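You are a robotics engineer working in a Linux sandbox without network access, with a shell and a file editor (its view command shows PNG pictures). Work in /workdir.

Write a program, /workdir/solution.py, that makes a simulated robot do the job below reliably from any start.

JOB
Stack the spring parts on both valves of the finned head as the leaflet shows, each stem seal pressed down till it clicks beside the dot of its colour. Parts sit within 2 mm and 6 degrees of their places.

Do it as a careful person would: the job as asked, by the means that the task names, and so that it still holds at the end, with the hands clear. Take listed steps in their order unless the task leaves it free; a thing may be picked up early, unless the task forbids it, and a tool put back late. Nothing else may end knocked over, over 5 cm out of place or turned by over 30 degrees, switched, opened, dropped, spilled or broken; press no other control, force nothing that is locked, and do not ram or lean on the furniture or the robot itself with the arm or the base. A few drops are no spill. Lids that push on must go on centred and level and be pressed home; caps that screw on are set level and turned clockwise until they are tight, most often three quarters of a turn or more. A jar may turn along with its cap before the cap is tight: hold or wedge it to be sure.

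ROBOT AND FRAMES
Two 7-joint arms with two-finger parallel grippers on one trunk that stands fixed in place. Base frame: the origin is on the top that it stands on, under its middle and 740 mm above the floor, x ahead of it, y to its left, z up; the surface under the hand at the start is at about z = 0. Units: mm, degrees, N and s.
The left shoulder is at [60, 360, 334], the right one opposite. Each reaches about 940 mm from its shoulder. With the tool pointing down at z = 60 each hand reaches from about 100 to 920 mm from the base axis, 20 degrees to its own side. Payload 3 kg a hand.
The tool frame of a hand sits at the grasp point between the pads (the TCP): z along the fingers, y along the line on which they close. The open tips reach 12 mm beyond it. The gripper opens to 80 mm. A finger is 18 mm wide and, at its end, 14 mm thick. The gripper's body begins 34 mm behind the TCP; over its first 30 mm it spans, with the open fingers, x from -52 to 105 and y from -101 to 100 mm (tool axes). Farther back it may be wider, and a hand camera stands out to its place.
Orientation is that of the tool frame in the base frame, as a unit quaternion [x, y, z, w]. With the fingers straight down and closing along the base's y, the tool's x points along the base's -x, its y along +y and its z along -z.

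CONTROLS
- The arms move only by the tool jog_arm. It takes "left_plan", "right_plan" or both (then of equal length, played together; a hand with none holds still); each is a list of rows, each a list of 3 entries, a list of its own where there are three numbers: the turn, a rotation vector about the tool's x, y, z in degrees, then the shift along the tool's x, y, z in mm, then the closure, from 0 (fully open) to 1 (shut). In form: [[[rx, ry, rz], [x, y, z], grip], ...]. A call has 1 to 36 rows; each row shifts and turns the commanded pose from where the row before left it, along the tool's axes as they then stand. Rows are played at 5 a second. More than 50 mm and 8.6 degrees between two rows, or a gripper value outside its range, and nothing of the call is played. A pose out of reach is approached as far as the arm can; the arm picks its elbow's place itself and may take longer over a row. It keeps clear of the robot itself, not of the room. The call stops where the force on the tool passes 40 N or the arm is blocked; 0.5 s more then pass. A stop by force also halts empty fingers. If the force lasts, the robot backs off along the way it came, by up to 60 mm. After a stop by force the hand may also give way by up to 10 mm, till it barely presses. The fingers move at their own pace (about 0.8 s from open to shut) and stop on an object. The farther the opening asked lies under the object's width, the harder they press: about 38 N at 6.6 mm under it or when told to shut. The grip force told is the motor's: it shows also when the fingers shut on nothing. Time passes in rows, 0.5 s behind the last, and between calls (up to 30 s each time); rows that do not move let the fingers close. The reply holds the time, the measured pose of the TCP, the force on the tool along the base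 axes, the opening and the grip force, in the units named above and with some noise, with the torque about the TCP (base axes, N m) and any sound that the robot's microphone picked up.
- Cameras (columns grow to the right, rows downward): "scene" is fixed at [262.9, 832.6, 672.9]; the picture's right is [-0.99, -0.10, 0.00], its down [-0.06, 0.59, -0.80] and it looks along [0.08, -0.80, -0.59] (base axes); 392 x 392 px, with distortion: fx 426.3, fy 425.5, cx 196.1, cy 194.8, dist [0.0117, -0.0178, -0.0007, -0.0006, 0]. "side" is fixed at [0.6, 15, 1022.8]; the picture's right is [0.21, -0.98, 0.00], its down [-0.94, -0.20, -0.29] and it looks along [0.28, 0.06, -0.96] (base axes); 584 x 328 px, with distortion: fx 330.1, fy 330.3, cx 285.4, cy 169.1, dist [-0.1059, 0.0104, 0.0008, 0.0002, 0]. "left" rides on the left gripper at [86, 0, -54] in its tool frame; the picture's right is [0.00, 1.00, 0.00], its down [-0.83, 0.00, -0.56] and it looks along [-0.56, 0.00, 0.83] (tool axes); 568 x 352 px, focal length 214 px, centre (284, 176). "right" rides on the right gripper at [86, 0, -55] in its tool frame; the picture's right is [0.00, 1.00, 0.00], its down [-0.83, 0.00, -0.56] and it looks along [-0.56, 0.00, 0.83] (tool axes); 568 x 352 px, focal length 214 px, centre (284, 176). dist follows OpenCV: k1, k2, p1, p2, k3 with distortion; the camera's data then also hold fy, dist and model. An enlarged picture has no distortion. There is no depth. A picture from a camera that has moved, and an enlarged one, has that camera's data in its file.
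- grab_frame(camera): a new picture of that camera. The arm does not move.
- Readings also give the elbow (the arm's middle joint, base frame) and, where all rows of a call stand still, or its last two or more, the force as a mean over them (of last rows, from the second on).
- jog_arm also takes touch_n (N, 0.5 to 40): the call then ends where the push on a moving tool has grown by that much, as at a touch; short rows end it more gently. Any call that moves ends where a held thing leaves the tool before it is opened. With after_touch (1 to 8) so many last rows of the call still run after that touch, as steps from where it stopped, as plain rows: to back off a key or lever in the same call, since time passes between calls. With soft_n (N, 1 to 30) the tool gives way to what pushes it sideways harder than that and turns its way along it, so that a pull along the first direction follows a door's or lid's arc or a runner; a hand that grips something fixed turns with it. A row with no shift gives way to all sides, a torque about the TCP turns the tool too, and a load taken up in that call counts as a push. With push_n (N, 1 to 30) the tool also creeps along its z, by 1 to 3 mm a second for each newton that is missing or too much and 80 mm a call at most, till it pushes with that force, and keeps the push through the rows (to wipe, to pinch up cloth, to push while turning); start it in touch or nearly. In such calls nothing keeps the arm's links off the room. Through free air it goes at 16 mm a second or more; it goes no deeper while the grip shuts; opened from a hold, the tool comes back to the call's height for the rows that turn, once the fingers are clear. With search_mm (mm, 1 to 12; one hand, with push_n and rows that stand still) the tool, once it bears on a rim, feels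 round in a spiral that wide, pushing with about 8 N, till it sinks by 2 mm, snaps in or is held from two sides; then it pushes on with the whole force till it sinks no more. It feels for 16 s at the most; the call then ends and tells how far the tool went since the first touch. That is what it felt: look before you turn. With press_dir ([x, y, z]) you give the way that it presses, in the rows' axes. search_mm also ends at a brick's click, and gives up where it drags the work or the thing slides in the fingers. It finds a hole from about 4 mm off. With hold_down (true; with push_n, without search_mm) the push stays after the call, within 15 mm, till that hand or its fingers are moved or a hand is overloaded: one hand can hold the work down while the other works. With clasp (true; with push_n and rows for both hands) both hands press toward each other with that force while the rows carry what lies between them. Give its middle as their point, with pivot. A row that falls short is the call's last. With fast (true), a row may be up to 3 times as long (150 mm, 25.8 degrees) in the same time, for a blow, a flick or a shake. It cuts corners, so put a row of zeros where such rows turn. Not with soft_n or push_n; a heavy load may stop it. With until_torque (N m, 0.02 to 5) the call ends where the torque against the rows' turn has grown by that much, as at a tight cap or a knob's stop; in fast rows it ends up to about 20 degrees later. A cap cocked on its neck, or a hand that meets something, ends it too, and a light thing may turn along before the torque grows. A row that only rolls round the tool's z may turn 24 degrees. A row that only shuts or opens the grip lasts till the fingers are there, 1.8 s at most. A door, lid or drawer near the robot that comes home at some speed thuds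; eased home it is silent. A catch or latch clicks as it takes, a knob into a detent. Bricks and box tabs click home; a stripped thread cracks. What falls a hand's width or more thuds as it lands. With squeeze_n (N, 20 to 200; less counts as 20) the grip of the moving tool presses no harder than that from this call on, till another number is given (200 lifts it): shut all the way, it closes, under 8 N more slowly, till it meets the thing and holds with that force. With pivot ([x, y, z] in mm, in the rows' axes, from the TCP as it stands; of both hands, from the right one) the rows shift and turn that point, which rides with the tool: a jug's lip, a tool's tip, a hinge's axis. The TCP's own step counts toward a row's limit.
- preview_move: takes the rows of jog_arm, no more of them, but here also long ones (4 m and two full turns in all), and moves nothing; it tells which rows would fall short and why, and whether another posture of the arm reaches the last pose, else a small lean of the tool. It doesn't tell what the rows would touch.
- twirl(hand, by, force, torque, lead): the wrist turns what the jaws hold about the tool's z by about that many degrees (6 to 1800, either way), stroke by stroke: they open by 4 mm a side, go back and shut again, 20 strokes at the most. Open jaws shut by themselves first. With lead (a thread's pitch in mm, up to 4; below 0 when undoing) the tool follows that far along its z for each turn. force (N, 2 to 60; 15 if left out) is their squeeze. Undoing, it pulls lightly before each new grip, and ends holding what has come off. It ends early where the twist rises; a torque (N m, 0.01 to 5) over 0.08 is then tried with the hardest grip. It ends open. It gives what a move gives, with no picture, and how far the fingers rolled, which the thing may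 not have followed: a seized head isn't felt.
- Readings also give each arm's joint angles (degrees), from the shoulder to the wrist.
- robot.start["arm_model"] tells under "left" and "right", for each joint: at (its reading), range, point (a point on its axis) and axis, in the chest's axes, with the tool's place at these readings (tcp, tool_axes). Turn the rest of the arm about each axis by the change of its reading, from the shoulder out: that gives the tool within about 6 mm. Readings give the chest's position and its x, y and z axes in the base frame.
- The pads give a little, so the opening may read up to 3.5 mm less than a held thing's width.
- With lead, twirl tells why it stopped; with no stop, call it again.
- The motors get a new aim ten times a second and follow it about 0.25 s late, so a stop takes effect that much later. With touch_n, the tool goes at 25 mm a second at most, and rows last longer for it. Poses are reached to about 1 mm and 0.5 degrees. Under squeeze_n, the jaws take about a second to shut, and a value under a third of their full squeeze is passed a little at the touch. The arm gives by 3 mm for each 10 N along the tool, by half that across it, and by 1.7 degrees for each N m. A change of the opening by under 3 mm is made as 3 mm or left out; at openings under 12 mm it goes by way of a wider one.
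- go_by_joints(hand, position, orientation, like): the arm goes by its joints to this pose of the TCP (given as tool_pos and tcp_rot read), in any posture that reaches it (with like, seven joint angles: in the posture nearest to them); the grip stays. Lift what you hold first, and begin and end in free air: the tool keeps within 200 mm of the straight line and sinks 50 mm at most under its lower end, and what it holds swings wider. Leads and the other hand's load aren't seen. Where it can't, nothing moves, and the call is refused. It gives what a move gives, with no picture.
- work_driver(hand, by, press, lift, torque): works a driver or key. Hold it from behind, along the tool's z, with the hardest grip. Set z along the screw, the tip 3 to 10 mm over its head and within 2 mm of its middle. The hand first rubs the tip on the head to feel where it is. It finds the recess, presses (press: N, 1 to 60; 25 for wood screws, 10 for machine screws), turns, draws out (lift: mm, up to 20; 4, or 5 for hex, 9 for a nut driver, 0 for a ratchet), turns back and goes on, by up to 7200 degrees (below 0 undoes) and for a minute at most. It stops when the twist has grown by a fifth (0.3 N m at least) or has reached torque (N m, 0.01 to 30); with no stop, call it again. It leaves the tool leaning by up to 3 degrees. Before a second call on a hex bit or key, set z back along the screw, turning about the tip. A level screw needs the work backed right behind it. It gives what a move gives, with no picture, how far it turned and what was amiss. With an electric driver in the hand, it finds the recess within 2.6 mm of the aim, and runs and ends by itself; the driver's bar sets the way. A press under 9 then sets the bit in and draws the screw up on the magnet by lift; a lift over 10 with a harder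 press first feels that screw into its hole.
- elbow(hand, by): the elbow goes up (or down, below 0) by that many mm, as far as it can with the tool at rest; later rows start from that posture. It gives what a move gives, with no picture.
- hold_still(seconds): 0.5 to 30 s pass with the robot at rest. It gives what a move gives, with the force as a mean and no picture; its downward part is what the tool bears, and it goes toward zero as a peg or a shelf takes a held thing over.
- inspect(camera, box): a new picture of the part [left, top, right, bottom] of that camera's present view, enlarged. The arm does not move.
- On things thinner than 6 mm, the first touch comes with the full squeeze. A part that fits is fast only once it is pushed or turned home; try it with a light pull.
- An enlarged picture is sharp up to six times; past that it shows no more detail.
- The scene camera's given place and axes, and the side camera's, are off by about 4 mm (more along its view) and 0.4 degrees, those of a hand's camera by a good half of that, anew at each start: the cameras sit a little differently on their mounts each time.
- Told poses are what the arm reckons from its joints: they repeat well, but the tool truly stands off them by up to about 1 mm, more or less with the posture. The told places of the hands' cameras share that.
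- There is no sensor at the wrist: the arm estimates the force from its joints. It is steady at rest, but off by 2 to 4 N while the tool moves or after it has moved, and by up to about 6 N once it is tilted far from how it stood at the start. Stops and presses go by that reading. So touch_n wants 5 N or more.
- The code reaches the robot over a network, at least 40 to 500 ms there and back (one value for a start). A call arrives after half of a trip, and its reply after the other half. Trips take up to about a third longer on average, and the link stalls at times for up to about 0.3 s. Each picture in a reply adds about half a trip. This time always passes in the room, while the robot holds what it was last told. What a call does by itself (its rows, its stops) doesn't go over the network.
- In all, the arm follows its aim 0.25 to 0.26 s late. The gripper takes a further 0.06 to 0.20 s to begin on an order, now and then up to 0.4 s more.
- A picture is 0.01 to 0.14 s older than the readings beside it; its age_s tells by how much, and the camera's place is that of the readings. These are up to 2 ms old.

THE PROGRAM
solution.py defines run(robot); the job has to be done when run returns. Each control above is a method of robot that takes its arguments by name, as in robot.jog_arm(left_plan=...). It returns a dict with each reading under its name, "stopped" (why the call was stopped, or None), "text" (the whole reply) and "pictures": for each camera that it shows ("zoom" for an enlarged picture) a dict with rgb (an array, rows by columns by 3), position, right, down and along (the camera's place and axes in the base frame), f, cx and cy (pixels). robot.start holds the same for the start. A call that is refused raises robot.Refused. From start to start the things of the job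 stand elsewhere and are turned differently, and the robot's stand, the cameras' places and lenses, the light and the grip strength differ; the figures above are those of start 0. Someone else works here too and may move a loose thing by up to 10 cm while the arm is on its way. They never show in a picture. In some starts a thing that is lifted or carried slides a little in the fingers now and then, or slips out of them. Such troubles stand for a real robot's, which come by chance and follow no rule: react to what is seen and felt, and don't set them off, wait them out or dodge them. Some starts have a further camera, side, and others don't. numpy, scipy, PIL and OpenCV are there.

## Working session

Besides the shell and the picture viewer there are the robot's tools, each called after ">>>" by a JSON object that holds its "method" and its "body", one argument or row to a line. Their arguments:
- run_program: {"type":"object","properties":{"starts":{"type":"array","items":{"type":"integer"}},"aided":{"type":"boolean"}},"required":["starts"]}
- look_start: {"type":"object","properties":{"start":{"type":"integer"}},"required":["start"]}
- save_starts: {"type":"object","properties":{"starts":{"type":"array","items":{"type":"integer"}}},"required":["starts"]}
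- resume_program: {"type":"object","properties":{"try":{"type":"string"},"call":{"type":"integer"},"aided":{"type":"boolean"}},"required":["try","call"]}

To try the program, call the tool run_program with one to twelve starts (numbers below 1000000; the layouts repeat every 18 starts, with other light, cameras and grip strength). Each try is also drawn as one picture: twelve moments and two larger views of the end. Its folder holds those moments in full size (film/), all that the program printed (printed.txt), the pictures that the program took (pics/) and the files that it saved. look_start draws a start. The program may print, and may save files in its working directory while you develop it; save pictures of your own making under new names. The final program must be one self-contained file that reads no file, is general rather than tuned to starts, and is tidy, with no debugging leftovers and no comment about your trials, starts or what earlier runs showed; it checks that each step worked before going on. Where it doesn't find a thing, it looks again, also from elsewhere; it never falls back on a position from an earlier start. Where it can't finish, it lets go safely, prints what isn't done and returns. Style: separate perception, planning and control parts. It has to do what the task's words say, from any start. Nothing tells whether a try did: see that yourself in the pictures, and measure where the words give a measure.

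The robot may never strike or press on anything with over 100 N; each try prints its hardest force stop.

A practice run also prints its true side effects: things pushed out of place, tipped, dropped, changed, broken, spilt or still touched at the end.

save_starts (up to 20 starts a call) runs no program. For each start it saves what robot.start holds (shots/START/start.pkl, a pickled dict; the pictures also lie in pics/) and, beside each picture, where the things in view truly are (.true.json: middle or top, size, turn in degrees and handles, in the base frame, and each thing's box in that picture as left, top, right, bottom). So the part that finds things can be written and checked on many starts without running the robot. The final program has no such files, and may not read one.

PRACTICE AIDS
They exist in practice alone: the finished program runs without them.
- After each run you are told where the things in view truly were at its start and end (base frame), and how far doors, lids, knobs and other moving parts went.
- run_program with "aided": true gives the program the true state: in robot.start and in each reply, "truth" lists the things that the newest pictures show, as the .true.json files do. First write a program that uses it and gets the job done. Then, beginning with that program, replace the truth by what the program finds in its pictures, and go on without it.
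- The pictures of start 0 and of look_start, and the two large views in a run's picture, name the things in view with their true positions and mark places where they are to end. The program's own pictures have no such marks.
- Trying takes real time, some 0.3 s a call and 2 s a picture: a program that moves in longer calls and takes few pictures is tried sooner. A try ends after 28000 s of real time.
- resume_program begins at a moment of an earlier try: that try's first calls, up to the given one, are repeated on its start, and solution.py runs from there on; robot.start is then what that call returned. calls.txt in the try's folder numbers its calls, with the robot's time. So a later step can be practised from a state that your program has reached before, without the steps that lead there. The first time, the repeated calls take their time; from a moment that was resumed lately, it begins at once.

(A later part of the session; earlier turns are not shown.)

```bash
cd /workdir && cat src/d_plan.py
```

```text
# ======================================================================================
# Planning
# ======================================================================================

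DOWN = np.diag([-1.0, 1.0, -1.0])               # fingers down, camera toward the robot
YAWS = np.arange(-30, 211, 15)                  # of the right hand; the left one's are mirrored
PALM, WRIST = 34.0, 207.0                       # how far behind the TCP they are
ASIDE = (0, 6, -6, 12, -12, 8, -8, 17, -17)     # how far off the pads' middle a part may be held
SHOULDER = vec(60, 360, 0)                      # the left arm's foot
MOST_PITCH = 28                                 # of a hand that sets a part down


def slab(half_x, half_y, corner, levels):
    """Points in a slab with round corners."""
    points = grid(spread(-half_x, half_x, 10), spread(-half_y, half_y, 10), levels)
    inner = vec(half_x, half_y, np.inf) - corner
    beyond = points - np.clip(points, -inner, inner)
    return points - unit(beyond) * np.maximum(np.linalg.norm(beyond, axis=1, keepdims=True) - corner, 0)


MAST_POINTS = np.concatenate([grid(spread(0, 82, 12), spread(-24, 24, 12), spread(0, 102, 15))]
                             + [circle(42 if z < 70 else 24, z * Z, 16)[0] for z in spread(0, 600, 15)])
FENCE_POINTS = np.concatenate([grid([680], spread(-580, 580, 20), spread(0, 500, 20)),      # the table's edges
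                               grid(spread(0, 680, 20), [-580, 580], spread(0, 500, 20))])
HEAD_POINTS = np.concatenate([slab(75, 60, 22, [-50, -39, -27, -15]), slab(81, 16, 0, [-42, -30, -18]),
                              slab(*DECK_HALF, 14, [-8, 0])]
                             + [circle(3.5, valve + z * Z, 6)[0] for valve in VALVES.values()
                                for z in spread(0, STEM_TOP, 8)])
LEAFLET_POINTS = np.array([t * LEAFLET_TOP + y * Y for t in spread(0, 1, 0.04)
                           for y in spread(-LEAFLET_WIDTH / 2 - 8, LEAFLET_WIDTH / 2 + 8, 12)])


@dataclass(eq=False)
class Part:
    """A part of some kind, at a pose in the frame of the base, the head or a hand."""
    kind: Kind
    pose: Pose

    @property
    def points(self):
        return self.pose @ self.kind.shape.hull

    def carried(self, frame):
        return Part(self.kind, frame @ self.pose)


class Scene:
    """What is known of the things on the table. Stacked parts are kept in the head's frame."""

    def __init__(self):
        self.leaflet = self.head = None
        self.trays = {}                         # the pose of each
        self.loose, self.stacked = [], []
        self.handled = {}                       # for each kind that was reached for, where such a part was last
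        self.tried = []                         # the tool's poses in the grasps of this step

    def of_kind(self, kind):
        """The loose parts of this kind, the nearest to the head first."""
        return sorted((part for part in self.loose if part.kind is kind),
                      key=lambda part: norm(part.pose.p - self.head.p))

    def parts(self, but=None):
        return [part for part in self.loose if part is not but] + [part.carried(self.head) for part in self.stacked]

    def screens(self, but=None):
        """The (shape, pose) of all that may hide something from a camera."""
        screens = [(part.kind.shape, part.pose) for part in self.parts(but)]
        return screens + [(HEAD, self.head)] if self.head else screens

    def obstacles(self, but=None):
        """Points on all things but the trays."""
        things = [(self.head, HEAD_POINTS), (self.leaflet, LEAFLET_POINTS)]
        return np.concatenate([MAST_POINTS, FENCE_POINTS] + [pose @ points for pose, points in things if pose]
                              + [part.points for part in self.parts(but)])

    def tray_points(self):
        return np.concatenate([np.zeros((0, 3))] + [pose @ tray.points() for tray, pose in self.trays.items()])

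    def ground(self, points):
        """The height of the table, the tray's floor or the head's deck under each point."""
        height = np.zeros(len(points))
        floors = [(pose, tray.HALF, tray.FLOOR) for tray, pose in self.trays.items()]
        for pose, half, level in floors + [(self.head, DECK_HALF, DECK_Z)]:
            height[np.all(np.abs((pose.inv() @ points)[:, :2]) < half, 1)] = level
        return height

    def room_for(self, kind, point):
        """Whether a part's middle can be there: clear of the table, the head, what is on its valves and the leaflet."""
        gaps = [point[2] + 3, HEAD_BODY.distance(self.head.inv() @ point)]
        for off in (point - self.on_valve(colour, kind.place) for colour in VALVES):
            if off[2] < -kind.slack:
                gaps.append(norm(off[:2]) - 7)
        q = self.leaflet.inv() @ point
        if abs(q[1]) < LEAFLET_WIDTH / 2:
            gaps.append(norm(np.cross(q * (1, 0, 1), unit(LEAFLET_TOP))))
        return min(gaps) > 0.5 * min(kind.shape.radius, kind.shape.height / 2)

    def on_valve(self, colour, height):
        return self.head @ (VALVES[colour] + height * Z)

    def twin(self, part):
        """The known part that is in this part's place, or None."""
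        known = self.loose + [other.carried(self.head) for other in self.stacked if other.kind is part.kind]
        for other in known:
            shape = other.kind.shape
            if norm(other.pose.p - part.pose.p) < shape.radius * (0.6 if shape.is_flat else 1.2):
                return other
        return None

    def is_home(self, part, colour):
        off = part.pose.p - self.on_valve(colour, part.kind.place)
        return norm(off[:2]) < 1.8 and -2 < off[2] / part.kind.slack < 1 and part.pose.lean < 5.5


def tool_pose(point, yaw, pitch=0.0):
    """With a positive pitch, the camera's side of the hand is the higher one."""
    return Pose(point, turn(Z * yaw) @ DOWN @ turn(Y * pitch))


def at_height(pose, z):
    return pose.shifted(Z * (z - pose.p[2]))


def wrist_of(tool):
    return tool.p - WRIST * tool.axis


def tilt_of(tool):
    """The rotation vector that takes the fingers from straight down to where they point."""
    return rotvec(swing(-Z, tool.axis))


def yaw_of(tool, side):
    """The tool's yaw, in the range that this side's wrist turns through."""
    closing = turn(-tilt_of(tool)) @ tool.R[:, 1]
    return wrapped(bearing(closing) - 90 - 90 * side) + 90 * side


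def hand_shape(opening, held=None):
    boxes = HAND_BODY + finger_boxes(opening)
    if held:
        boxes.append(tuple(zip(held.points.min(0), held.points.max(0))))
    return Boxes(boxes)


def hang(shape, tool):
    """How far the shape reaches down under the TCP."""
    return -float((shape.corners @ tool.R[2]).min())


def clearance(shape, tools, obstacles, enough=25.0):
    """The least gap between the obstacles and the shape at any of these poses."""
    low, high = shape.corners.min(0) - enough, shape.corners.max(0) + enough
    least = enough
    for tool in tools:
        points = tool.inv() @ obstacles
        least = shape.distance(points[np.all((points > low) & (points < high), 1)]).min(initial=least)
    return least


def path(start, stops, side, step, turn_step=8.0):
    """Poses in small steps through the stops, turning the way that the wrist allows."""
    poses = []
    for a, b in zip([start] + stops, stops):
        yaws = vec(yaw_of(a, side), yaw_of(b, side))
        tilts = np.array([tilt_of(a), tilt_of(b)])
        angle = abs(yaws[1] - yaws[0]) + norm(tilts[1] - tilts[0])
        count = int(np.ceil(max(norm(b.p - a.p) / step, angle / turn_step) - 1e-6))
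        for t in np.arange(1, count + 1) / max(count, 1):
            mix = vec(1 - t, t)
            poses.append(tool_pose(mix @ (a.p, b.p), mix @ yaws).turned(mix @ tilts))
    return poses


def ways(start, goal, side, shape, obstacles):
    """Clear ways from start to goal, the simplest first: up, across over all loose things, and down.

    Beside the other arm's shoulder there is no room to rise or to turn, so some ways rise and sink
    on a slant, and some turn the hand over the middle of the table.
    """
    margin = min(8.0, clearance(shape, [start], obstacles) - 2.0, max(clearance(shape, [goal], obstacles) - 2.0, 0.0))
    over = DECK_Z + STEM_TOP + 10 + max(hang(shape, start), hang(shape, goal))
    aheads = [(0, 80) if pose.p[2] < over - 15 else (0,) for pose in (start, goal)]
    for middle, leave, arrive in product((None, over + 60, 340), *aheads):
        up, down = (at_height(pose.shifted(X * ahead), max(pose.p[2], over))
                    for pose, ahead in ((start, leave), (goal, arrive)))
        turning = [Pose((280, 0, middle), pose.R) for pose in (start, goal) if middle]
        stops = [up, *turning, down, goal]
        if clearance(shape, path(start, stops, side, 15, 6), obstacles, 12) >= margin:
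            yield stops


def is_cramped(point, side):
    """Whether this side's arm would have to fold up to bring its wrist over the point."""
    return norm((point - SHOULDER * (1, -side, 1))[:2]) < 262


def arm_cost(side, source, valve):
    """How ill this side's arm suits taking a part from there to that valve. It works best across the table."""
    return -side * source[1] + 1000 * is_cramped(valve, side)


def place_costs(scene, side):
    """For each yaw, how far the camera is from the side of the head that has the dots."""
    best = bearing(scene.head.R[:, 1])
    return {side * yaw: abs(wrapped(side * yaw - best)) for yaw in YAWS}


def slant(held):
    """How far the held part is turned from upright in a hand that points down."""
    return 180 - held.pose.lean


def bite(held):
    """The length of the part's wall that lies between the pads."""
    wall = held.pose @ np.outer(np.arange(*held.kind.shape.wall, 0.25), Z)
    deepest = TIP - 0.5 - 3 * held.pose.axis[0] ** 2
    return 0.25 * np.sum((np.abs(wall[:, 0]) < PAD - 0.5) & (wall[:, 2] < deepest) & (wall[:, 2] > -7))


def finger_reach(held):
    """How far up the held part, from its middle, the fingers reach."""
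    axis = held.pose.axis
    return PAD * abs(axis[0]) + TIP * max(axis[2], 0) - held.pose.p @ axis


def is_askew(held):
    """Whether the pads meet the part anywhere but on its wall. Such a hold only serves to move it aside."""
    return abs(held.pose.axis[1]) > 0.1


def half_width(held):
    return held.points[:, 1].max() if is_askew(held) else held.kind.shape.radius


def has_bite(held):
    return held.pose.p[2] < 9 if is_askew(held) else bite(held) >= held.kind.bite


def is_stackable(held):
    return slant(held) < 17 and not is_askew(held)


def is_passable(held):
    """Whether the other hand can take the part from this one the right way up."""
    lying = abs(slant(held) - 90) < 13 and held.pose.axis[0] < 0 and not held.kind.shape.is_flat
    return (lying or slant(held) > 160) and finger_reach(held) < held.kind.share + 0.6 and not is_askew(held)


def resting_slant(held):
    """How the held part can be left on the table: upright (0), else lying (90) or upside down (180)."""
    shape = held.kind.shape
    if slant(held) < MOST_PITCH + 0.75 * bearing((shape.height / 2, shape.radius)):
        return 0
    return 90 if slant(held) < 135 and not shape.is_flat else 180


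def detour(held):
    """The cost of what has to be done before a part that is held like this can be stacked."""
    if is_askew(held):
        return 2800
    if is_stackable(held):
        return 20 * slant(held)
    if is_passable(held):
        return 1100 + 20 * min(abs(slant(held) - 90), 180 - slant(held))
    return 2200 if resting_slant(held) else 700 + 10 * slant(held)


@dataclass
class Grasp:
    """A pose of the open hand about a part."""
    tool: Pose
    opening: float
    held: Part                                  # in the tool's frame

    @property
    def lead_in(self):
        """The stops from where the camera has a last look at the part."""
        near = self.tool.shifted(-15 * self.tool.axis)
        return [near.shifted(Z * 30), near, self.tool]


def grip_attitudes(pose, side):
    """Orientations of the tool; where a small roll will do, with the pads on opposite sides of the part's wall."""
    for yaw in side * YAWS:
        level = tool_pose(pose.p, yaw).R
        askew = level[:, 1] @ pose.axis
        if abs(askew) < 0.14 + 0.2 * pose.axis[2] ** 2:
            level = swing(level[:, 1], unit(level[:, 1] - askew * pose.axis)) @ level
        for pitch in (0, 8, -8, 16, -16, 24, -24, 32, 44):
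            yield level @ turn(Y * pitch)


def holds(kind, attitude):
    """The ways to hold a part that is turned like this in the hand, each with a cost."""
    if kind.shape.reversible and attitude[2, 2] + 0.25 * np.sign(attitude[0, 2]) > 0:
        attitude = attitude * (1, -1, -1)
    centred = Part(kind, Pose(R=attitude))
    if is_askew(centred):
        for x, z in product(ASIDE[:5], (0, 7)):
            yield detour(centred) + 40 * abs(x) + 20 * z, centred.carried(Pose((x, 0, z)))
        return
    for back in (0, 2, -2, 4, -4, 7):
        held = centred.carried(Pose(Z * (kind.hold * abs(attitude[2, 2]) + back)))
        shifts = [(40 * abs(x), X * x) for x in ASIDE]
        if slant(held) > 75:                    # leave room on it for the other hand
            shifts.insert(0, (1, held.pose.axis * (finger_reach(held) - kind.share)))
        for cost, shift in shifts:
            shifted = held.carried(Pose(shift))
            if has_bite(shifted):
                yield detour(shifted) + 60 * abs(back) + cost, shifted


def grasp_of(scene, part, R, held, travel):
    """The grasp with the tool turned like R and the part held like that, or as deep as the ground allows."""
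    opening = 2 * (half_width(held) + travel)
    corners = Pose(part.pose.p - R @ held.pose.p, R) @ hand_shape(opening).corners
    held = held.carried(Pose(Z * max((scene.ground(corners) + 0.4 - corners[:, 2]).max() / -R[2, 2], 0)))
    return Grasp(Pose(part.pose.p - R @ held.pose.p, R), opening, held)


def crowding(grasp, groups):
    """A cost for how near the hand comes to each group of obstacles; infinite if it would touch one."""
    far, near, last = grasp.lead_in
    least_half = 0 if is_askew(grasp.held) else grasp.held.kind.shape.radius + 1.5
    shutting, hand = Boxes(finger_boxes(grasp.opening, grasp.opening / 2 - least_half)), hand_shape(grasp.opening)
    gaps = np.full(len(groups), 12.0)
    way_in = (last, near, near.shifted(Z * 15), far)
    for shape, tool, grace in [(shutting, last, 1)] + [(hand, tool, 0) for tool in way_in]:
        gaps = np.minimum(gaps, [clearance(shape, [tool], points, 12) + grace for points in groups])
        if gaps.min() < 0.3:
            return np.inf
    return np.sum(300 / (gaps + 0.5))


def grasps(scene, part, side):
    """Grasps of the part where it lies, the best first. Those that have failed cost more."""
    groups = [points[np.linalg.norm((points - part.pose.p)[:, :2], axis=1) < 130 + points[:, 2]]
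              for points in (scene.obstacles(but=part), scene.tray_points())]
    costs = place_costs(scene, side)
    options = []
    for number, R in enumerate(grip_attitudes(part.pose, side)):
        tool = Pose(part.pose.p, R)
        failures = sum(norm(old.p - tool.p) < 25 and abs(old.R[:, 1] @ R[:, 1]) > 0.95 for old in scene.tried)
        effort = abs(yaw_of(tool, side) - min(costs, key=costs.get)) + 5 * norm(tilt_of(tool)) + 400 * failures
        options += [(effort + cost + tight, number, R, held, travel)
                    for cost, held in holds(part.kind, R.T @ part.pose.R)
                    for travel, tight in ((6, 0), (3, 120), (2, 300))]
    best = {}
    for cost, number, R, held, travel in sorted(options, key=lambda option: option[0]):
        least = best[number][0] if number in best else np.inf
        if cost + 50 < least:
            grasp = grasp_of(scene, part, R, held, travel)
            cost += crowding(grasp, groups) + 300 / (bite(grasp.held) + 0.5) if has_bite(grasp.held) else np.inf
            if cost < least:
                best[number] = cost, grasp
    return [grasp for _, grasp in sorted(best.values(), key=lambda option: option[0])]


def holding_like(held, point, attitude, axis):
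    """The tool pose near that attitude that has the held part's middle at the point, and along the axis."""
    R = swing(attitude @ held.pose.axis, axis) @ attitude
    return Pose(point - R @ held.pose.p, R)


def holding_at(held, point, yaw):
    return holding_like(held, point, tool_pose(point, yaw).R, Z)


def hover_height(kind):
    return STEM_TOP + 12 + kind.shape.height / 2


def release_height(held):
    """How deep over the deck the hand can take the part: the palm has to stay over the stem."""
    return max(held.kind.release, STEM_TOP + 2 - PALM - held.pose.p[2])


def place_yaws(scene, held, colour, side):
    """Yaws at which the hand can take the held part down the valve, the best first."""
    shape = hand_shape(2 * held.kind.shape.radius + 6)
    obstacles = scene.obstacles()
    beside = np.linalg.norm((obstacles - scene.on_valve(colour, 0))[:, :2], axis=1) > 17
    heights = spread(release_height(held), hover_height(held.kind), 15)
    options = []
    for yaw, cost in place_costs(scene, side).items():
        tools = [holding_at(held, scene.on_valve(colour, height), yaw) for height in heights]
        raised = obstacles[beside & (obstacles[:, 2] > DECK_Z + 1)]
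        gap = clearance(shape, tools, raised, 8)
        if gap > 1.5:
            options.append((cost + 12 * (8 - gap), yaw))
    return [yaw for _, yaw in sorted(options)]


def resting_places(scene, held, side):
    """Tool poses that have the held part on a free patch of the table, the best first."""
    obstacles = np.concatenate([scene.obstacles(), scene.tray_points()])
    spots = grid(spread(200, 460, 20), spread(-420, 420, 20), [0])
    spots = spots[(np.linalg.norm(np.abs(spots) - SHOULDER, axis=1) > 260) & (spots[:, 1] * side > -290)]
    needed = np.where(obstacles[:, 2] < 22, 45, 115)
    room = np.array([(np.linalg.norm((obstacles - spot)[:, :2], axis=1) - needed).min() for spot in spots])
    costs = np.linalg.norm(spots - (320, 100 * side, 0), axis=1) - 12 * np.minimum(room, 15)
    pitch = np.sign(held.pose.axis[0]) * np.clip(slant(held) - resting_slant(held), -MOST_PITCH, MOST_PITCH)
    shape = hand_shape(2 * half_width(held) + 8)
    points = np.concatenate([shape.corners, held.points])
    for spot, yaw in product(spots[np.argsort(costs)[:150:4]], side * vec(0, 180, 90)):
        tool = tool_pose(spot, yaw, pitch)
        tool = tool.shifted(-Z * (tool @ points)[:, 2].min())
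        if clearance(shape, [tool.shifted(Z * rise) for rise in (0, 25, 50)], obstacles) > 6:
            yield tool


def meetings(held, side):
    """Poses of this hand and of the other one at which the other can take the held part upright."""
    lying = slant(held) < 135
    lean, back, yaws = (45, 25, {1: 90, -1: 90}) if lying else (90, 0, {1: -25, -1: 65})
    for point in (vec(380, 0, 280), vec(340, 0, 280), vec(380, 0, 380)):
        give, take = (tool_pose(point, s * yaws[s]).turned(X * s * lean).turned(Y * back) for s in (side, -side))
        yield holding_like(held, point, give.R, -take.axis), take.shifted(-take.axis * held.kind.take)


def parking_pose(side):
    return tool_pose((480, -400 * side, 500), 0)


def across_pose(side):
    """So far across the table that the upper arm leans forward, wherever the elbow is."""
    return tool_pose((300, 260 * side, 230), 0)


def survey_poses():
    """Where the hand looks over the table from: nearly all of it, then up to the mast, then its parts from nearer."""
    return ([tool_pose((290, 0, 360), 0, pitch) for pitch in (14, 34)]
            + [tool_pose((x, y, 320), 0, 14) for x, y in ((300, 170), (300, -170), (380, 0), (250, 0))])


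def close_up_poses(scene, spot, side, camera):
    """Poses over the spot, each with the direction that the camera then has from it; first those with a clear line."""
    obstacles = scene.obstacles() - spot
    options = []
    for back, aside, yaw in product((0, 70), (0, 75, -75), (180, 135, 90, 45, 0, -30, 210)):
        pose = tool_pose((spot[0], spot[1], max(135, spot[2] + 90)), side * yaw) @ Pose((back, aside, 0))
        line = unit(pose @ camera - spot)
        ahead = obstacles[obstacles @ line > 25]
        options.append((np.any(np.linalg.norm(np.cross(ahead, line), axis=1) < 9), pose, line))
    return [option[1:] for option in sorted(options, key=lambda option: option[0])]


def calibration_poses(scene, side):
    """Groups of poses over the head, then leaning toward it. One of each group shows it from another side or height."""
    def group(height, yaws):
        leans = [Pose(scene.head.p, turn(Y * lean)) for lean in (0, 20, 35)]
        return [lean @ tool_pose((x, 0, height), side * yaw) for lean in leans for yaw in yaws for x in (0, 35, -35)]
    first, middle, last = (0, 20, 40, 60), (100, 80, 120), (175, 155, 195, 135)
    return [group(260, first), group(260, last), group(105, last), group(105, middle), group(105, first)]
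```

```bash
cd /workdir && cat src/e_arm.py src/z_dev.py
```

```text
# ======================================================================================
# Control
# ======================================================================================

class Mishap(Exception):
    """Something didn't go as planned; a new look may mend it."""


class Shortfall(Mishap):
    """An arm can't reach a pose, though nothing is in its way."""


class Arm:
    """One arm with its gripper and its camera."""

    ROWS = 36                                   # the most in one call

    def __init__(self, robot, name):
        self.robot, self.name = robot, name
        self.side = 1 if name == "right" else -1
        self.heard = ""                         # the sounds since this was last cleared
        self.read(robot.start)
        self.aim = self.pose                    # the pose that it was last told
        self.opening = FULL_OPENING             # the opening that it was last told
        self.first_joints = self.joints
        first = View(robot.start["pictures"][name])
        self.mount = self.pose.inv() @ first.told
        self.cast = colour_cast(first, self.pose, self.width)
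        self.correction = None                  # of the camera's told pose, once it is calibrated
        self.held = None                        # the part in the fingers, in the tool's frame
        self.mishaps = 0                        # since it took that part
        self.shortfalls = 0                     # with any part in the fingers
        self.stopped = None                     # why its last rows were stopped, if they were

    def read(self, reply):
        self.pose = Pose(reply[f"{self.name}_tool_pos"], Rotation.from_quat(reply[f"{self.name}_tcp_rot"]).as_matrix())
        self.width, self.squeeze = reply[f"{self.name}_grip_width"], reply[f"{self.name}_gripper_force"]
        self.joints, self.elbow = vec(*reply[f"{self.name}_joint angles"]), reply[f"{self.name}_elbow"]
        self.heard += str(reply.get("heard") or "")

    @property
    def shape(self):
        return hand_shape(self.width, self.held)

    @property
    def is_wound(self):
        """Whether the upper arm has rolled half round, as it may when the elbow swings about the shoulder."""
        return abs(self.joints[2]) > 90

    def plan(self, poses):
        steps = [a.inv() @ b for a, b in zip([self.aim] + poses, poses)]
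        closure = 1 - self.opening / FULL_OPENING
        return {f"{self.name}_plan": [[rotvec(step.R).tolist(), step.p.tolist(), closure] for step in steps]}

    def play(self, poses, **options):
        """Play the poses, up to a stop. Gives the last reply."""
        poses = poses or [self.aim]
        for first in range(0, len(poses), self.ROWS):
            chunk = poses[first:first + self.ROWS]
            reply = self.robot.jog_arm(**self.plan(chunk), **options)
            self.read(reply)
            self.stopped = reply["stopped"]
            self.aim = self.pose if self.stopped else chunk[-1]
            if self.stopped:
                break
        self.check_hold()
        return reply

    def check_hold(self):
        """Raise a mishap, with the fingers open, if they have lost their part."""
        if self.held and not self.grips(self.held):
            self.settle()                       # a part that only slides is soon held again
        if self.held and not self.grips(self.held):
            name = self.held.kind.name
            self.let_go()
            raise Mishap(f"the {name} slipped out of the fingers")

    def grips(self, held):
        """Whether the fingers' opening and force are those of holding a part like this."""
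        fits = self.width > 3 if is_askew(held) else -4.5 < self.width - 2 * held.kind.shape.radius < 1.5
        return fits and self.squeeze > 1.5

    def move(self, *stops, **options):
        """Go through the stops. Tells whether it got there."""
        for _ in range(3 if len(stops) == 1 else 1):        # it falls short while the elbow is slow to give way
            self.play(path(self.aim, list(stops), self.side, 25 if self.held else 45), **options)
            if self.stopped:
                return False
            if norm(self.pose.p - stops[-1].p) > 3:
                self.settle()
            if norm(self.pose.p - stops[-1].p) < 8:
                return True
        return False

    def go(self, *stops, **options):
        if self.move(*stops, **options):
            return
        if self.stopped:
            raise Mishap(f"the {self.name} hand was stopped on its way")
        raise Shortfall(f"the {self.name} hand fell short")

    def way_to(self, goal, obstacles, then=(), opening=None):
        """A clear way to the goal that the arm can follow, and go on from through further stops."""
        shape = hand_shape(opening, self.held) if opening else self.shape
        for way in ways(self.aim, goal, self.side, shape, obstacles):
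            poses = path(self.aim, way + list(then), self.side, 70, 25) or [self.aim]
            stride = (len(poses) - 1) // self.ROWS + 1
            verdict = self.robot.preview_move(**self.plan(poses[(len(poses) - 1) % stride::stride]))["text"]
            if "every row is in reach" in verdict:
                return way
            if "no clear posture" in verdict:
                break
        return None

    def follow(self, way):
        """Follow a way; where it goes down among the things, by feel."""
        high = [stop.p[2] > DECK_Z + STEM_TOP + 10 for stop in way]
        last = max(np.flatnonzero(high), default=-1)
        if last >= 0:
            self.cruise(*way[:last + 1])
        if way[last + 1:]:
            self.go(*way[last + 1:], touch_n=9)

    def travel(self, goal, obstacles, then=(), opening=None):
        """Go to the goal and come to rest there, if there is a way. Tells whether it got there."""
        way = self.way_to(goal, obstacles, then, opening)
        if way:
            self.opening = opening or self.opening
            with suppress(Shortfall):
                self.follow(way)
                self.settle()
                return True
        return False

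    def shift_elbow(self, by):
        self.robot.elbow(hand=self.name, by=by)
        self.settle()

    def tuck_elbow(self):
        """Raise the elbow if it leans outward."""
        if np.prod(np.sin(np.radians(self.joints[1:3]))) > 0.2:
            self.shift_elbow(300)

    def cruise(self, *stops):
        """Go through stops in free air. Toward its own side it goes in stages, lest the elbow swing into the room."""
        if wrist_of(stops[-1])[1] * self.side > -120:
            self.go(*stops)
            return
        for stage in path(self.aim, list(stops), self.side, 130, 35):
            self.tuck_elbow()
            self.go(stage)
        self.tuck_elbow()

    def unwind(self, obstacles):
        """Roll the upper arm back: reach across with the elbow held outward, raise the elbow there, and return."""
        start = self.aim
        if self.elbow[2] > 590:
            self.shift_elbow(570 - self.elbow[2])
        if self.travel(across_pose(self.side), obstacles):
            for _ in range(2):
                self.shift_elbow(300)
            self.travel(start, obstacles)

    def escape(self, goal):
        """Get out of a posture from which no rows lead on: rise, and go by the joints to a pose high in free air."""
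        self.move(at_height(self.aim, goal.p[2]))
        self.robot.go_by_joints(hand=self.name, position=goal.p.tolist(), like=self.first_joints.tolist(),
                                orientation=Rotation.from_matrix(goal.R).as_quat().tolist())
        self.settle()
        self.check_hold()
        if norm(self.pose.p - goal.p) > 20:
            raise Mishap(f"the {self.name} arm is stuck")

    def park(self):
        """Take the hand out of the other one's way, unless it is there."""
        goal = parking_pose(self.side)
        if norm(self.pose.p - goal.p) > 20:
            self.cruise(goal)

    def settle(self):
        """Let the arm come to rest. Further moves count from where it truly is."""
        self.read(self.robot.hold_still(seconds=0.6))
        self.aim = self.pose

    def press(self, force):
        """Press down, a little deeper each time, till something clicks or it takes that force. Then ease off."""
        for _ in range(11):
            reply = self.play([self.aim.shifted(-2 * Z)])
            if self.stopped or "snap" in self.heard or reply[f"{self.name}_contact_force"][2] > force:
                break
        self.play([at_height(self.aim, self.pose.p[2])])

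    def feel_round(self, goal):
        """The held part has caught on an edge: try round about where it goes down. Gives the goal under that spot."""
        level = self.pose.p[2]
        for radius, count in ((0.9, 6), (1.8, 9)):
            for aside in circle(radius, 0, count)[0]:
                over = at_height(goal.shifted(aside), level + 2)
                self.play([at_height(self.aim, level + 2), over])
                self.play(path(over, [over.shifted(-7.5 * Z)], self.side, 1.5), touch_n=10)
                if self.pose.p[2] < level - 2.2:
                    return goal.shifted(aside)
        raise Mishap(f"the {self.held.kind.name} is caught on an edge")

    def set_jaws(self, opening):
        self.opening = min(opening, FULL_OPENING)
        self.play([self.aim] * 2)

    def tighten(self, kind):
        """Shut the fingers all the way, unless that would squash the part: it is soft, and has no peg in it."""
        if self.opening and not (kind.soft and self.width < 2 * kind.shape.radius - 1.1):
            self.set_jaws(0)
            self.settle()

    def grip(self, part, square=True):
        """Shut the fingers on the part. They centre it, and square it if it is nearly so."""
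        kind, pose, before = part.kind, self.pose.inv() @ part.pose, self.opening
        axis = unit(pose.axis * (1, 0, 1)) if square else pose.axis
        held = Part(kind, Pose(pose.p * (1, 0, 1), swing(pose.axis, axis) @ pose.R))
        width = 2 * kind.shape.radius if square else kind.shape.height
        self.set_jaws(width - 2.5 if kind.soft else 0)
        self.settle()
        self.tighten(kind)
        if not self.grips(held):
            self.set_jaws(before)
            raise Mishap(f"the fingers missed the {kind.name}")
        self.held, self.mishaps = held, 0

    def feel_way(self, *stops):
        """Go gently through the stops, and creep over the last bit; a touch just short of the end will do.

        The force is only an estimate, so a touch on the way has to be felt twice.
        """
        goal = stops[-1]
        if all(self.move(stop, touch_n=8) or self.move(stop, touch_n=8)
               for stop in (*stops[:-1], goal.shifted(-3 * goal.axis))):
            self.settle()
            self.play(path(self.aim, [goal], self.side, 0.6), touch_n=8)
        short = (goal.p - self.pose.p) @ goal.axis
        if norm(self.pose.p - goal.p) > 2.5:
            raise Mishap(f"the {self.name} hand met something")
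        if short > 0.6:                         # fingers that rest on something can't shut
            self.move(self.aim.shifted(-(0.4 + (self.aim.p - self.pose.p) @ goal.axis) * goal.axis))

    def let_go(self):
        held, self.held = self.held, None
        self.set_jaws(max(self.width, 2 * half_width(held)) + 8)

    def view(self, picture, screens):
        hand = [(Boxes(finger_boxes(self.width)), self.pose)]
        return View(picture, self.correction or Pose(), self.cast, hand + screens)

    def look(self):
        return self.view(self.robot.grab_frame(camera=self.name)["pictures"][self.name], [])

    def zoom(self, point, radius, screens):
        """An enlarged view of what lies within the radius of the point, or None if it is out of sight."""
        whole = self.robot.start["pictures"][self.name]
        size = vec(*np.shape(whole["rgb"])[1::-1])
        q = (self.pose @ self.mount).inv() @ point
        middle = vec(whole["cx"], whole["cy"]) + whole["f"] * q[:2] / max(q[2], 1.0)
        if np.any(middle < 0) or np.any(middle > size):
            return None
        half = size / 2 * np.clip(2 * radius * whole["f"] * norm(q) / q[2] ** 2 / size[1], 1 / 6, 1)
        middle = np.clip(middle, half, size - half)
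        reply = self.robot.inspect(camera=self.name, box=[*(middle - half), *(middle + half)])
        return self.view(reply["pictures"]["zoom"], screens)


# ---------------- development wrapper (not part of the final program) ----------------
import pickle as _pk, traceback as _tb, time as _tm
np.set_printoptions(suppress=True,precision=2,linewidth=200)
_T=[]
def _p(*a): _T.append(' '.join(str(x) for x in a))
_pressing=[0]
class _Log:
    def __init__(s,robot):
        s.robot=robot; s.start=robot.start; s.Refused=robot.Refused; s.items=[]; s.tag=''; s.npic=0; s.prev=0; s.bad=0
    def __getattr__(s,n):
        f=getattr(s.robot,n)
        def g(**k):
            r=f(**k)
            d={a:b for a,b in r.items() if a!='pictures'}
            d['pics']={c:{a:b for a,b in p.items() if a!='rgb'} for c,p in r['pictures'].items()}
            s.items.append((n,k,d,s.tag))
            if n=='preview_move': s.prev+=1; s.bad+='every row is in reach' not in r['text']
            elif s.prev: 
                if s.bad: _p('    previews',s.prev,'failed',s.bad)
                s.prev=s.bad=0
            if n=='jog_arm':
                h='left' if 'left_plan' in k else 'right'
                o={a:b for a,b in k.items() if not a.endswith('plan') and a!='press_dir'}
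                if r['stopped'] or 'push_n' in o or r.get('heard') or o.get('touch_n') in (14,10) or _pressing[0]:
                    _p('    #%d'%len(s.items),h,o,r[h+'_tool_pos'],'F',r[h+'_contact_force'],'w',r[h+'_grip_width'],r[h+'_gripper_force'],r.get('heard') or '',(r['stopped'] or '').split('): ')[-1][:60])
            return r
        return g
_LOG=[None]
def _n(): return '#%d'%len(_LOG[0].items)
def _wrap(cls,name,before=None,after=None):
    f=getattr(cls,name)
    def g(*a,**k):
        if before: before(*a,**k)
        r=f(*a,**k)
        if after: after(r,*a,**k)
        return r
    setattr(cls,name,g)
_recognised=recognised
_FITS=[]
def recognised(kind,f,views,*least):
    r=_recognised(kind,f,views,*least); view=views[-1]
    _FITS.append((len(_LOG[0].items),kind.name,f.pose.p,f.pose.R,view.camera.p,view.camera.R))
    _p('  ',_n(),'fit' if len(views)==1 else 'PIN',kind.name,'OK' if r else 'no','s %.2f t %.2f'%(f.score,max(tint_of(kind,f.pose,v) for v in views)),f.pose.p,'lean %.1f'%f.pose.lean,'px %.1f'%view.scale(f.pose.p))
    return r
_locate=locate; _last=[None]
def locate(*a,**k):
    f=_last[0]=_locate(*a,**k)
    if isinstance(a[0],Tray): _p('  ',_n(),'tray s %.2f'%f.score,f.pose.p,'%.1f'%bearing(f.pose.R[:,0]),'d',f.pose.p-a[1][0].p)
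    return f
_fit_head=fit_head
def fit_head(view,guess,*a,**k):
    r=_fit_head(view,guess,*a,**k); f=_last[0]
    _FITS.append((len(_LOG[0].items),'head',f.pose.p,f.pose.R,view.camera.p,view.camera.R))
    _p('  ',_n(),'head','OK' if r else 'no','s %.2f'%f.score,f.pose.p,'%.2f'%bearing(f.pose.R[:,0]),'px %.1f'%view.scale(f.pose.p))
    return r
_calibrate=calibrate
def calibrate(s):
    c,m=_calibrate(s); _p('   calibration',c.p,rotvec(c.R),'%.2f'%m); return c,m
def _init(s,*a): Exception.__init__(s,*a); _p('!! MISHAP',_n(),*a)
Mishap.__init__=_init
_wrap(Job,'do_step',lambda s,k,c:_p('STEP',k.name,c,_n(),'t',[i[2]['time'] for i in _LOG[0].items if 'time' in i[2]][-1:]))
_wrap(Lookout,'survey',lambda s,a,w:_p(' survey',a.name,_n()))
_wrap(Lookout,'examine',lambda s,a,k,sp:_p(' examine',k.name,sp,_n()))
def _h(h): return 'inhand %s slant %.0f bite %.1f'%(h.pose.p,slant(h),bite(h))+' ASKEW'*bool(is_askew(h))
_wrap(Job,'approach',None,lambda r,s,k,c:_p(' grasp',_n(),s.arm.name,r[1].tool.p,'yaw %.0f'%yaw_of(r[1].tool,s.arm.side),'tilt %.0f'%(180-r[1].tool.lean),'open %.0f'%(r[1].opening-2*k.shape.radius),_h(r[1].held)))
_wrap(Job,'hand_over',lambda s:_p(' HANDOVER',_n(),_h(s.arm.held)),lambda r,s:_p(' handed',_n(),_h(s.arm.held)))
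_wrap(Job,'set_down',lambda s:_p(' SETDOWN',_n(),_h(s.arm.held)),lambda r,s:_p(' set',_n(),s.arm.pose.p,'tilt %.0f'%(180-s.arm.pose.lean)))
_wrap(Arm,'grip',None,lambda r,s,*k:_p('    shut',_n(),s.width,s.squeeze))
_wrap(Arm,'press',lambda s,f:_pressing.__setitem__(0,1),lambda r,s,f:_pressing.__setitem__(0,0))
_wrap(Job,'carry',None,lambda r,s,*k:_p(' carry yaw',r,'w',s.arm.width,'inhand',s.arm.held.pose.p))
_wrap(Lookout,'track_held',None,lambda r,s,a:_p('   ',_n(),'held s %.2f'%_last[0].score,(a.pose.inv()@_last[0].pose).p,'tilt',rotvec(swing(-Z,(a.pose.inv()@_last[0].pose).axis))[:2],'kept',a.held.pose.p))
_wrap(Arm,'unwind',lambda s,o:_p(' UNWIND',_n(),s.name,s.joints),lambda r,s,o:_p(' unwound',_n(),s.joints))
_wrap(Arm,'escape',lambda s,o:_p(' ESCAPE',_n(),s.name,s.joints),lambda r,s,o:_p(' escaped',_n(),s.joints))
STEPS0=STEPS; _INJECT=__INJECT__; _WHICH='__WHICH__'; _N=len(STEPS[__STEPS__]); STEPS=STEPS[STEPS.index(STEPS[__STEPS__][0]):]
_rng=[None]
_follow=Arm.follow; _carry=Job.carry; _incarry=[False]
def _carry2(s,c):
    _incarry[0]=True
    try: return _carry(s,c)
    finally: _incarry[0]=False
Job.carry=_carry2
def _follow2(arm,way):
    rng=_rng[0]
    if _incarry[0] and arm.held and any(w in arm.held.kind.name for w in _WHICH.split(',')) and rng.random()<_INJECT*0.3**_drops.get(_step[0],0):
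        _drops[_step[0]]=_drops.get(_step[0],0)+1
        poses=path(arm.aim,way,arm.side,25)[:36]
        k=int(rng.integers(1,5)) if rng.random()<.6 else int(rng.integers(1,max(len(poses),2)))
        k=min(k,len(poses)-1)
        pl=arm.plan(poses[:k+4]); rows=list(pl.values())[0]; arm.opening=2*arm.held.kind.shape.radius+12
        for r in rows[k:]: r[2]=1-arm.opening/80
        arm.read(arm.robot.jog_arm(**pl)); arm.aim=arm.pose; _p(' INJECTED DROP',_n(),k,len(poses),poses[k].p)
        arm.play([arm.aim])
    _follow(arm,way)
Arm.follow=_follow2
_drops={}; _step=[None]
_wrap(Job,'do_step',lambda s,k,c:_step.__setitem__(0,(k.name,c)))
_do_step=Job.do_step; _cnt=[0]
def _do_step2(s,k,c):
    _cnt[0]+=1
    if _cnt[0]>_N: raise Mishap('test slice done')
    _do_step(s,k,c)
Job.do_step=_do_step2
def _offset(mm,other=0):
    lower=Job.lower
    def g(s,holding):
        a=_rng[0].uniform(0,6.283); d=vec(np.cos(a),np.sin(a),0)*(mm if s.arm.held.kind.soft else other); _p('    OFFSET',d)
        lower(s,lambda h:holding(h).shifted(d))
    Job.lower=g
_init0=Job.__init__
def _init1(s,r):
    _init0(s,r); scene=s.scene
    def on(k,*cs): scene.stacked+=[Part(STEPS0[k][0],Pose(VALVES[c]+STEPS0[k][0].place*Z)) for c in cs]
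    def lost(k,*p): scene.handled[STEPS0[k][0]]=vec(*p)
    __SETUP__
Job.__init__=_init1
_run=run
def run(robot):
    for h in ('left','right'):
        if h not in robot.start['pictures']: robot.start['pictures'][h]=robot.grab_frame(camera=h)['pictures'][h]
    _LOG[0]=L=_Log(robot); t0=_tm.time(); _rng[0]=np.random.default_rng(int(robot.start['pictures']['right']['rgb'].sum())%100000)
    try: _run(L)
    except Exception: _p(_tb.format_exc()); print('CRASH',_tb.format_exc()[-600:])
    finally:
        _p('END real %.0f s cpu %.0f s'%(_tm.time()-t0,_tm.process_time()),_n())
        open('trace.txt','w').write('\n'.join(_T)+'\n'); _pk.dump(L.items,open('log.pkl','wb')); _pk.dump(_FITS,open('fits.pkl','wb'))
```

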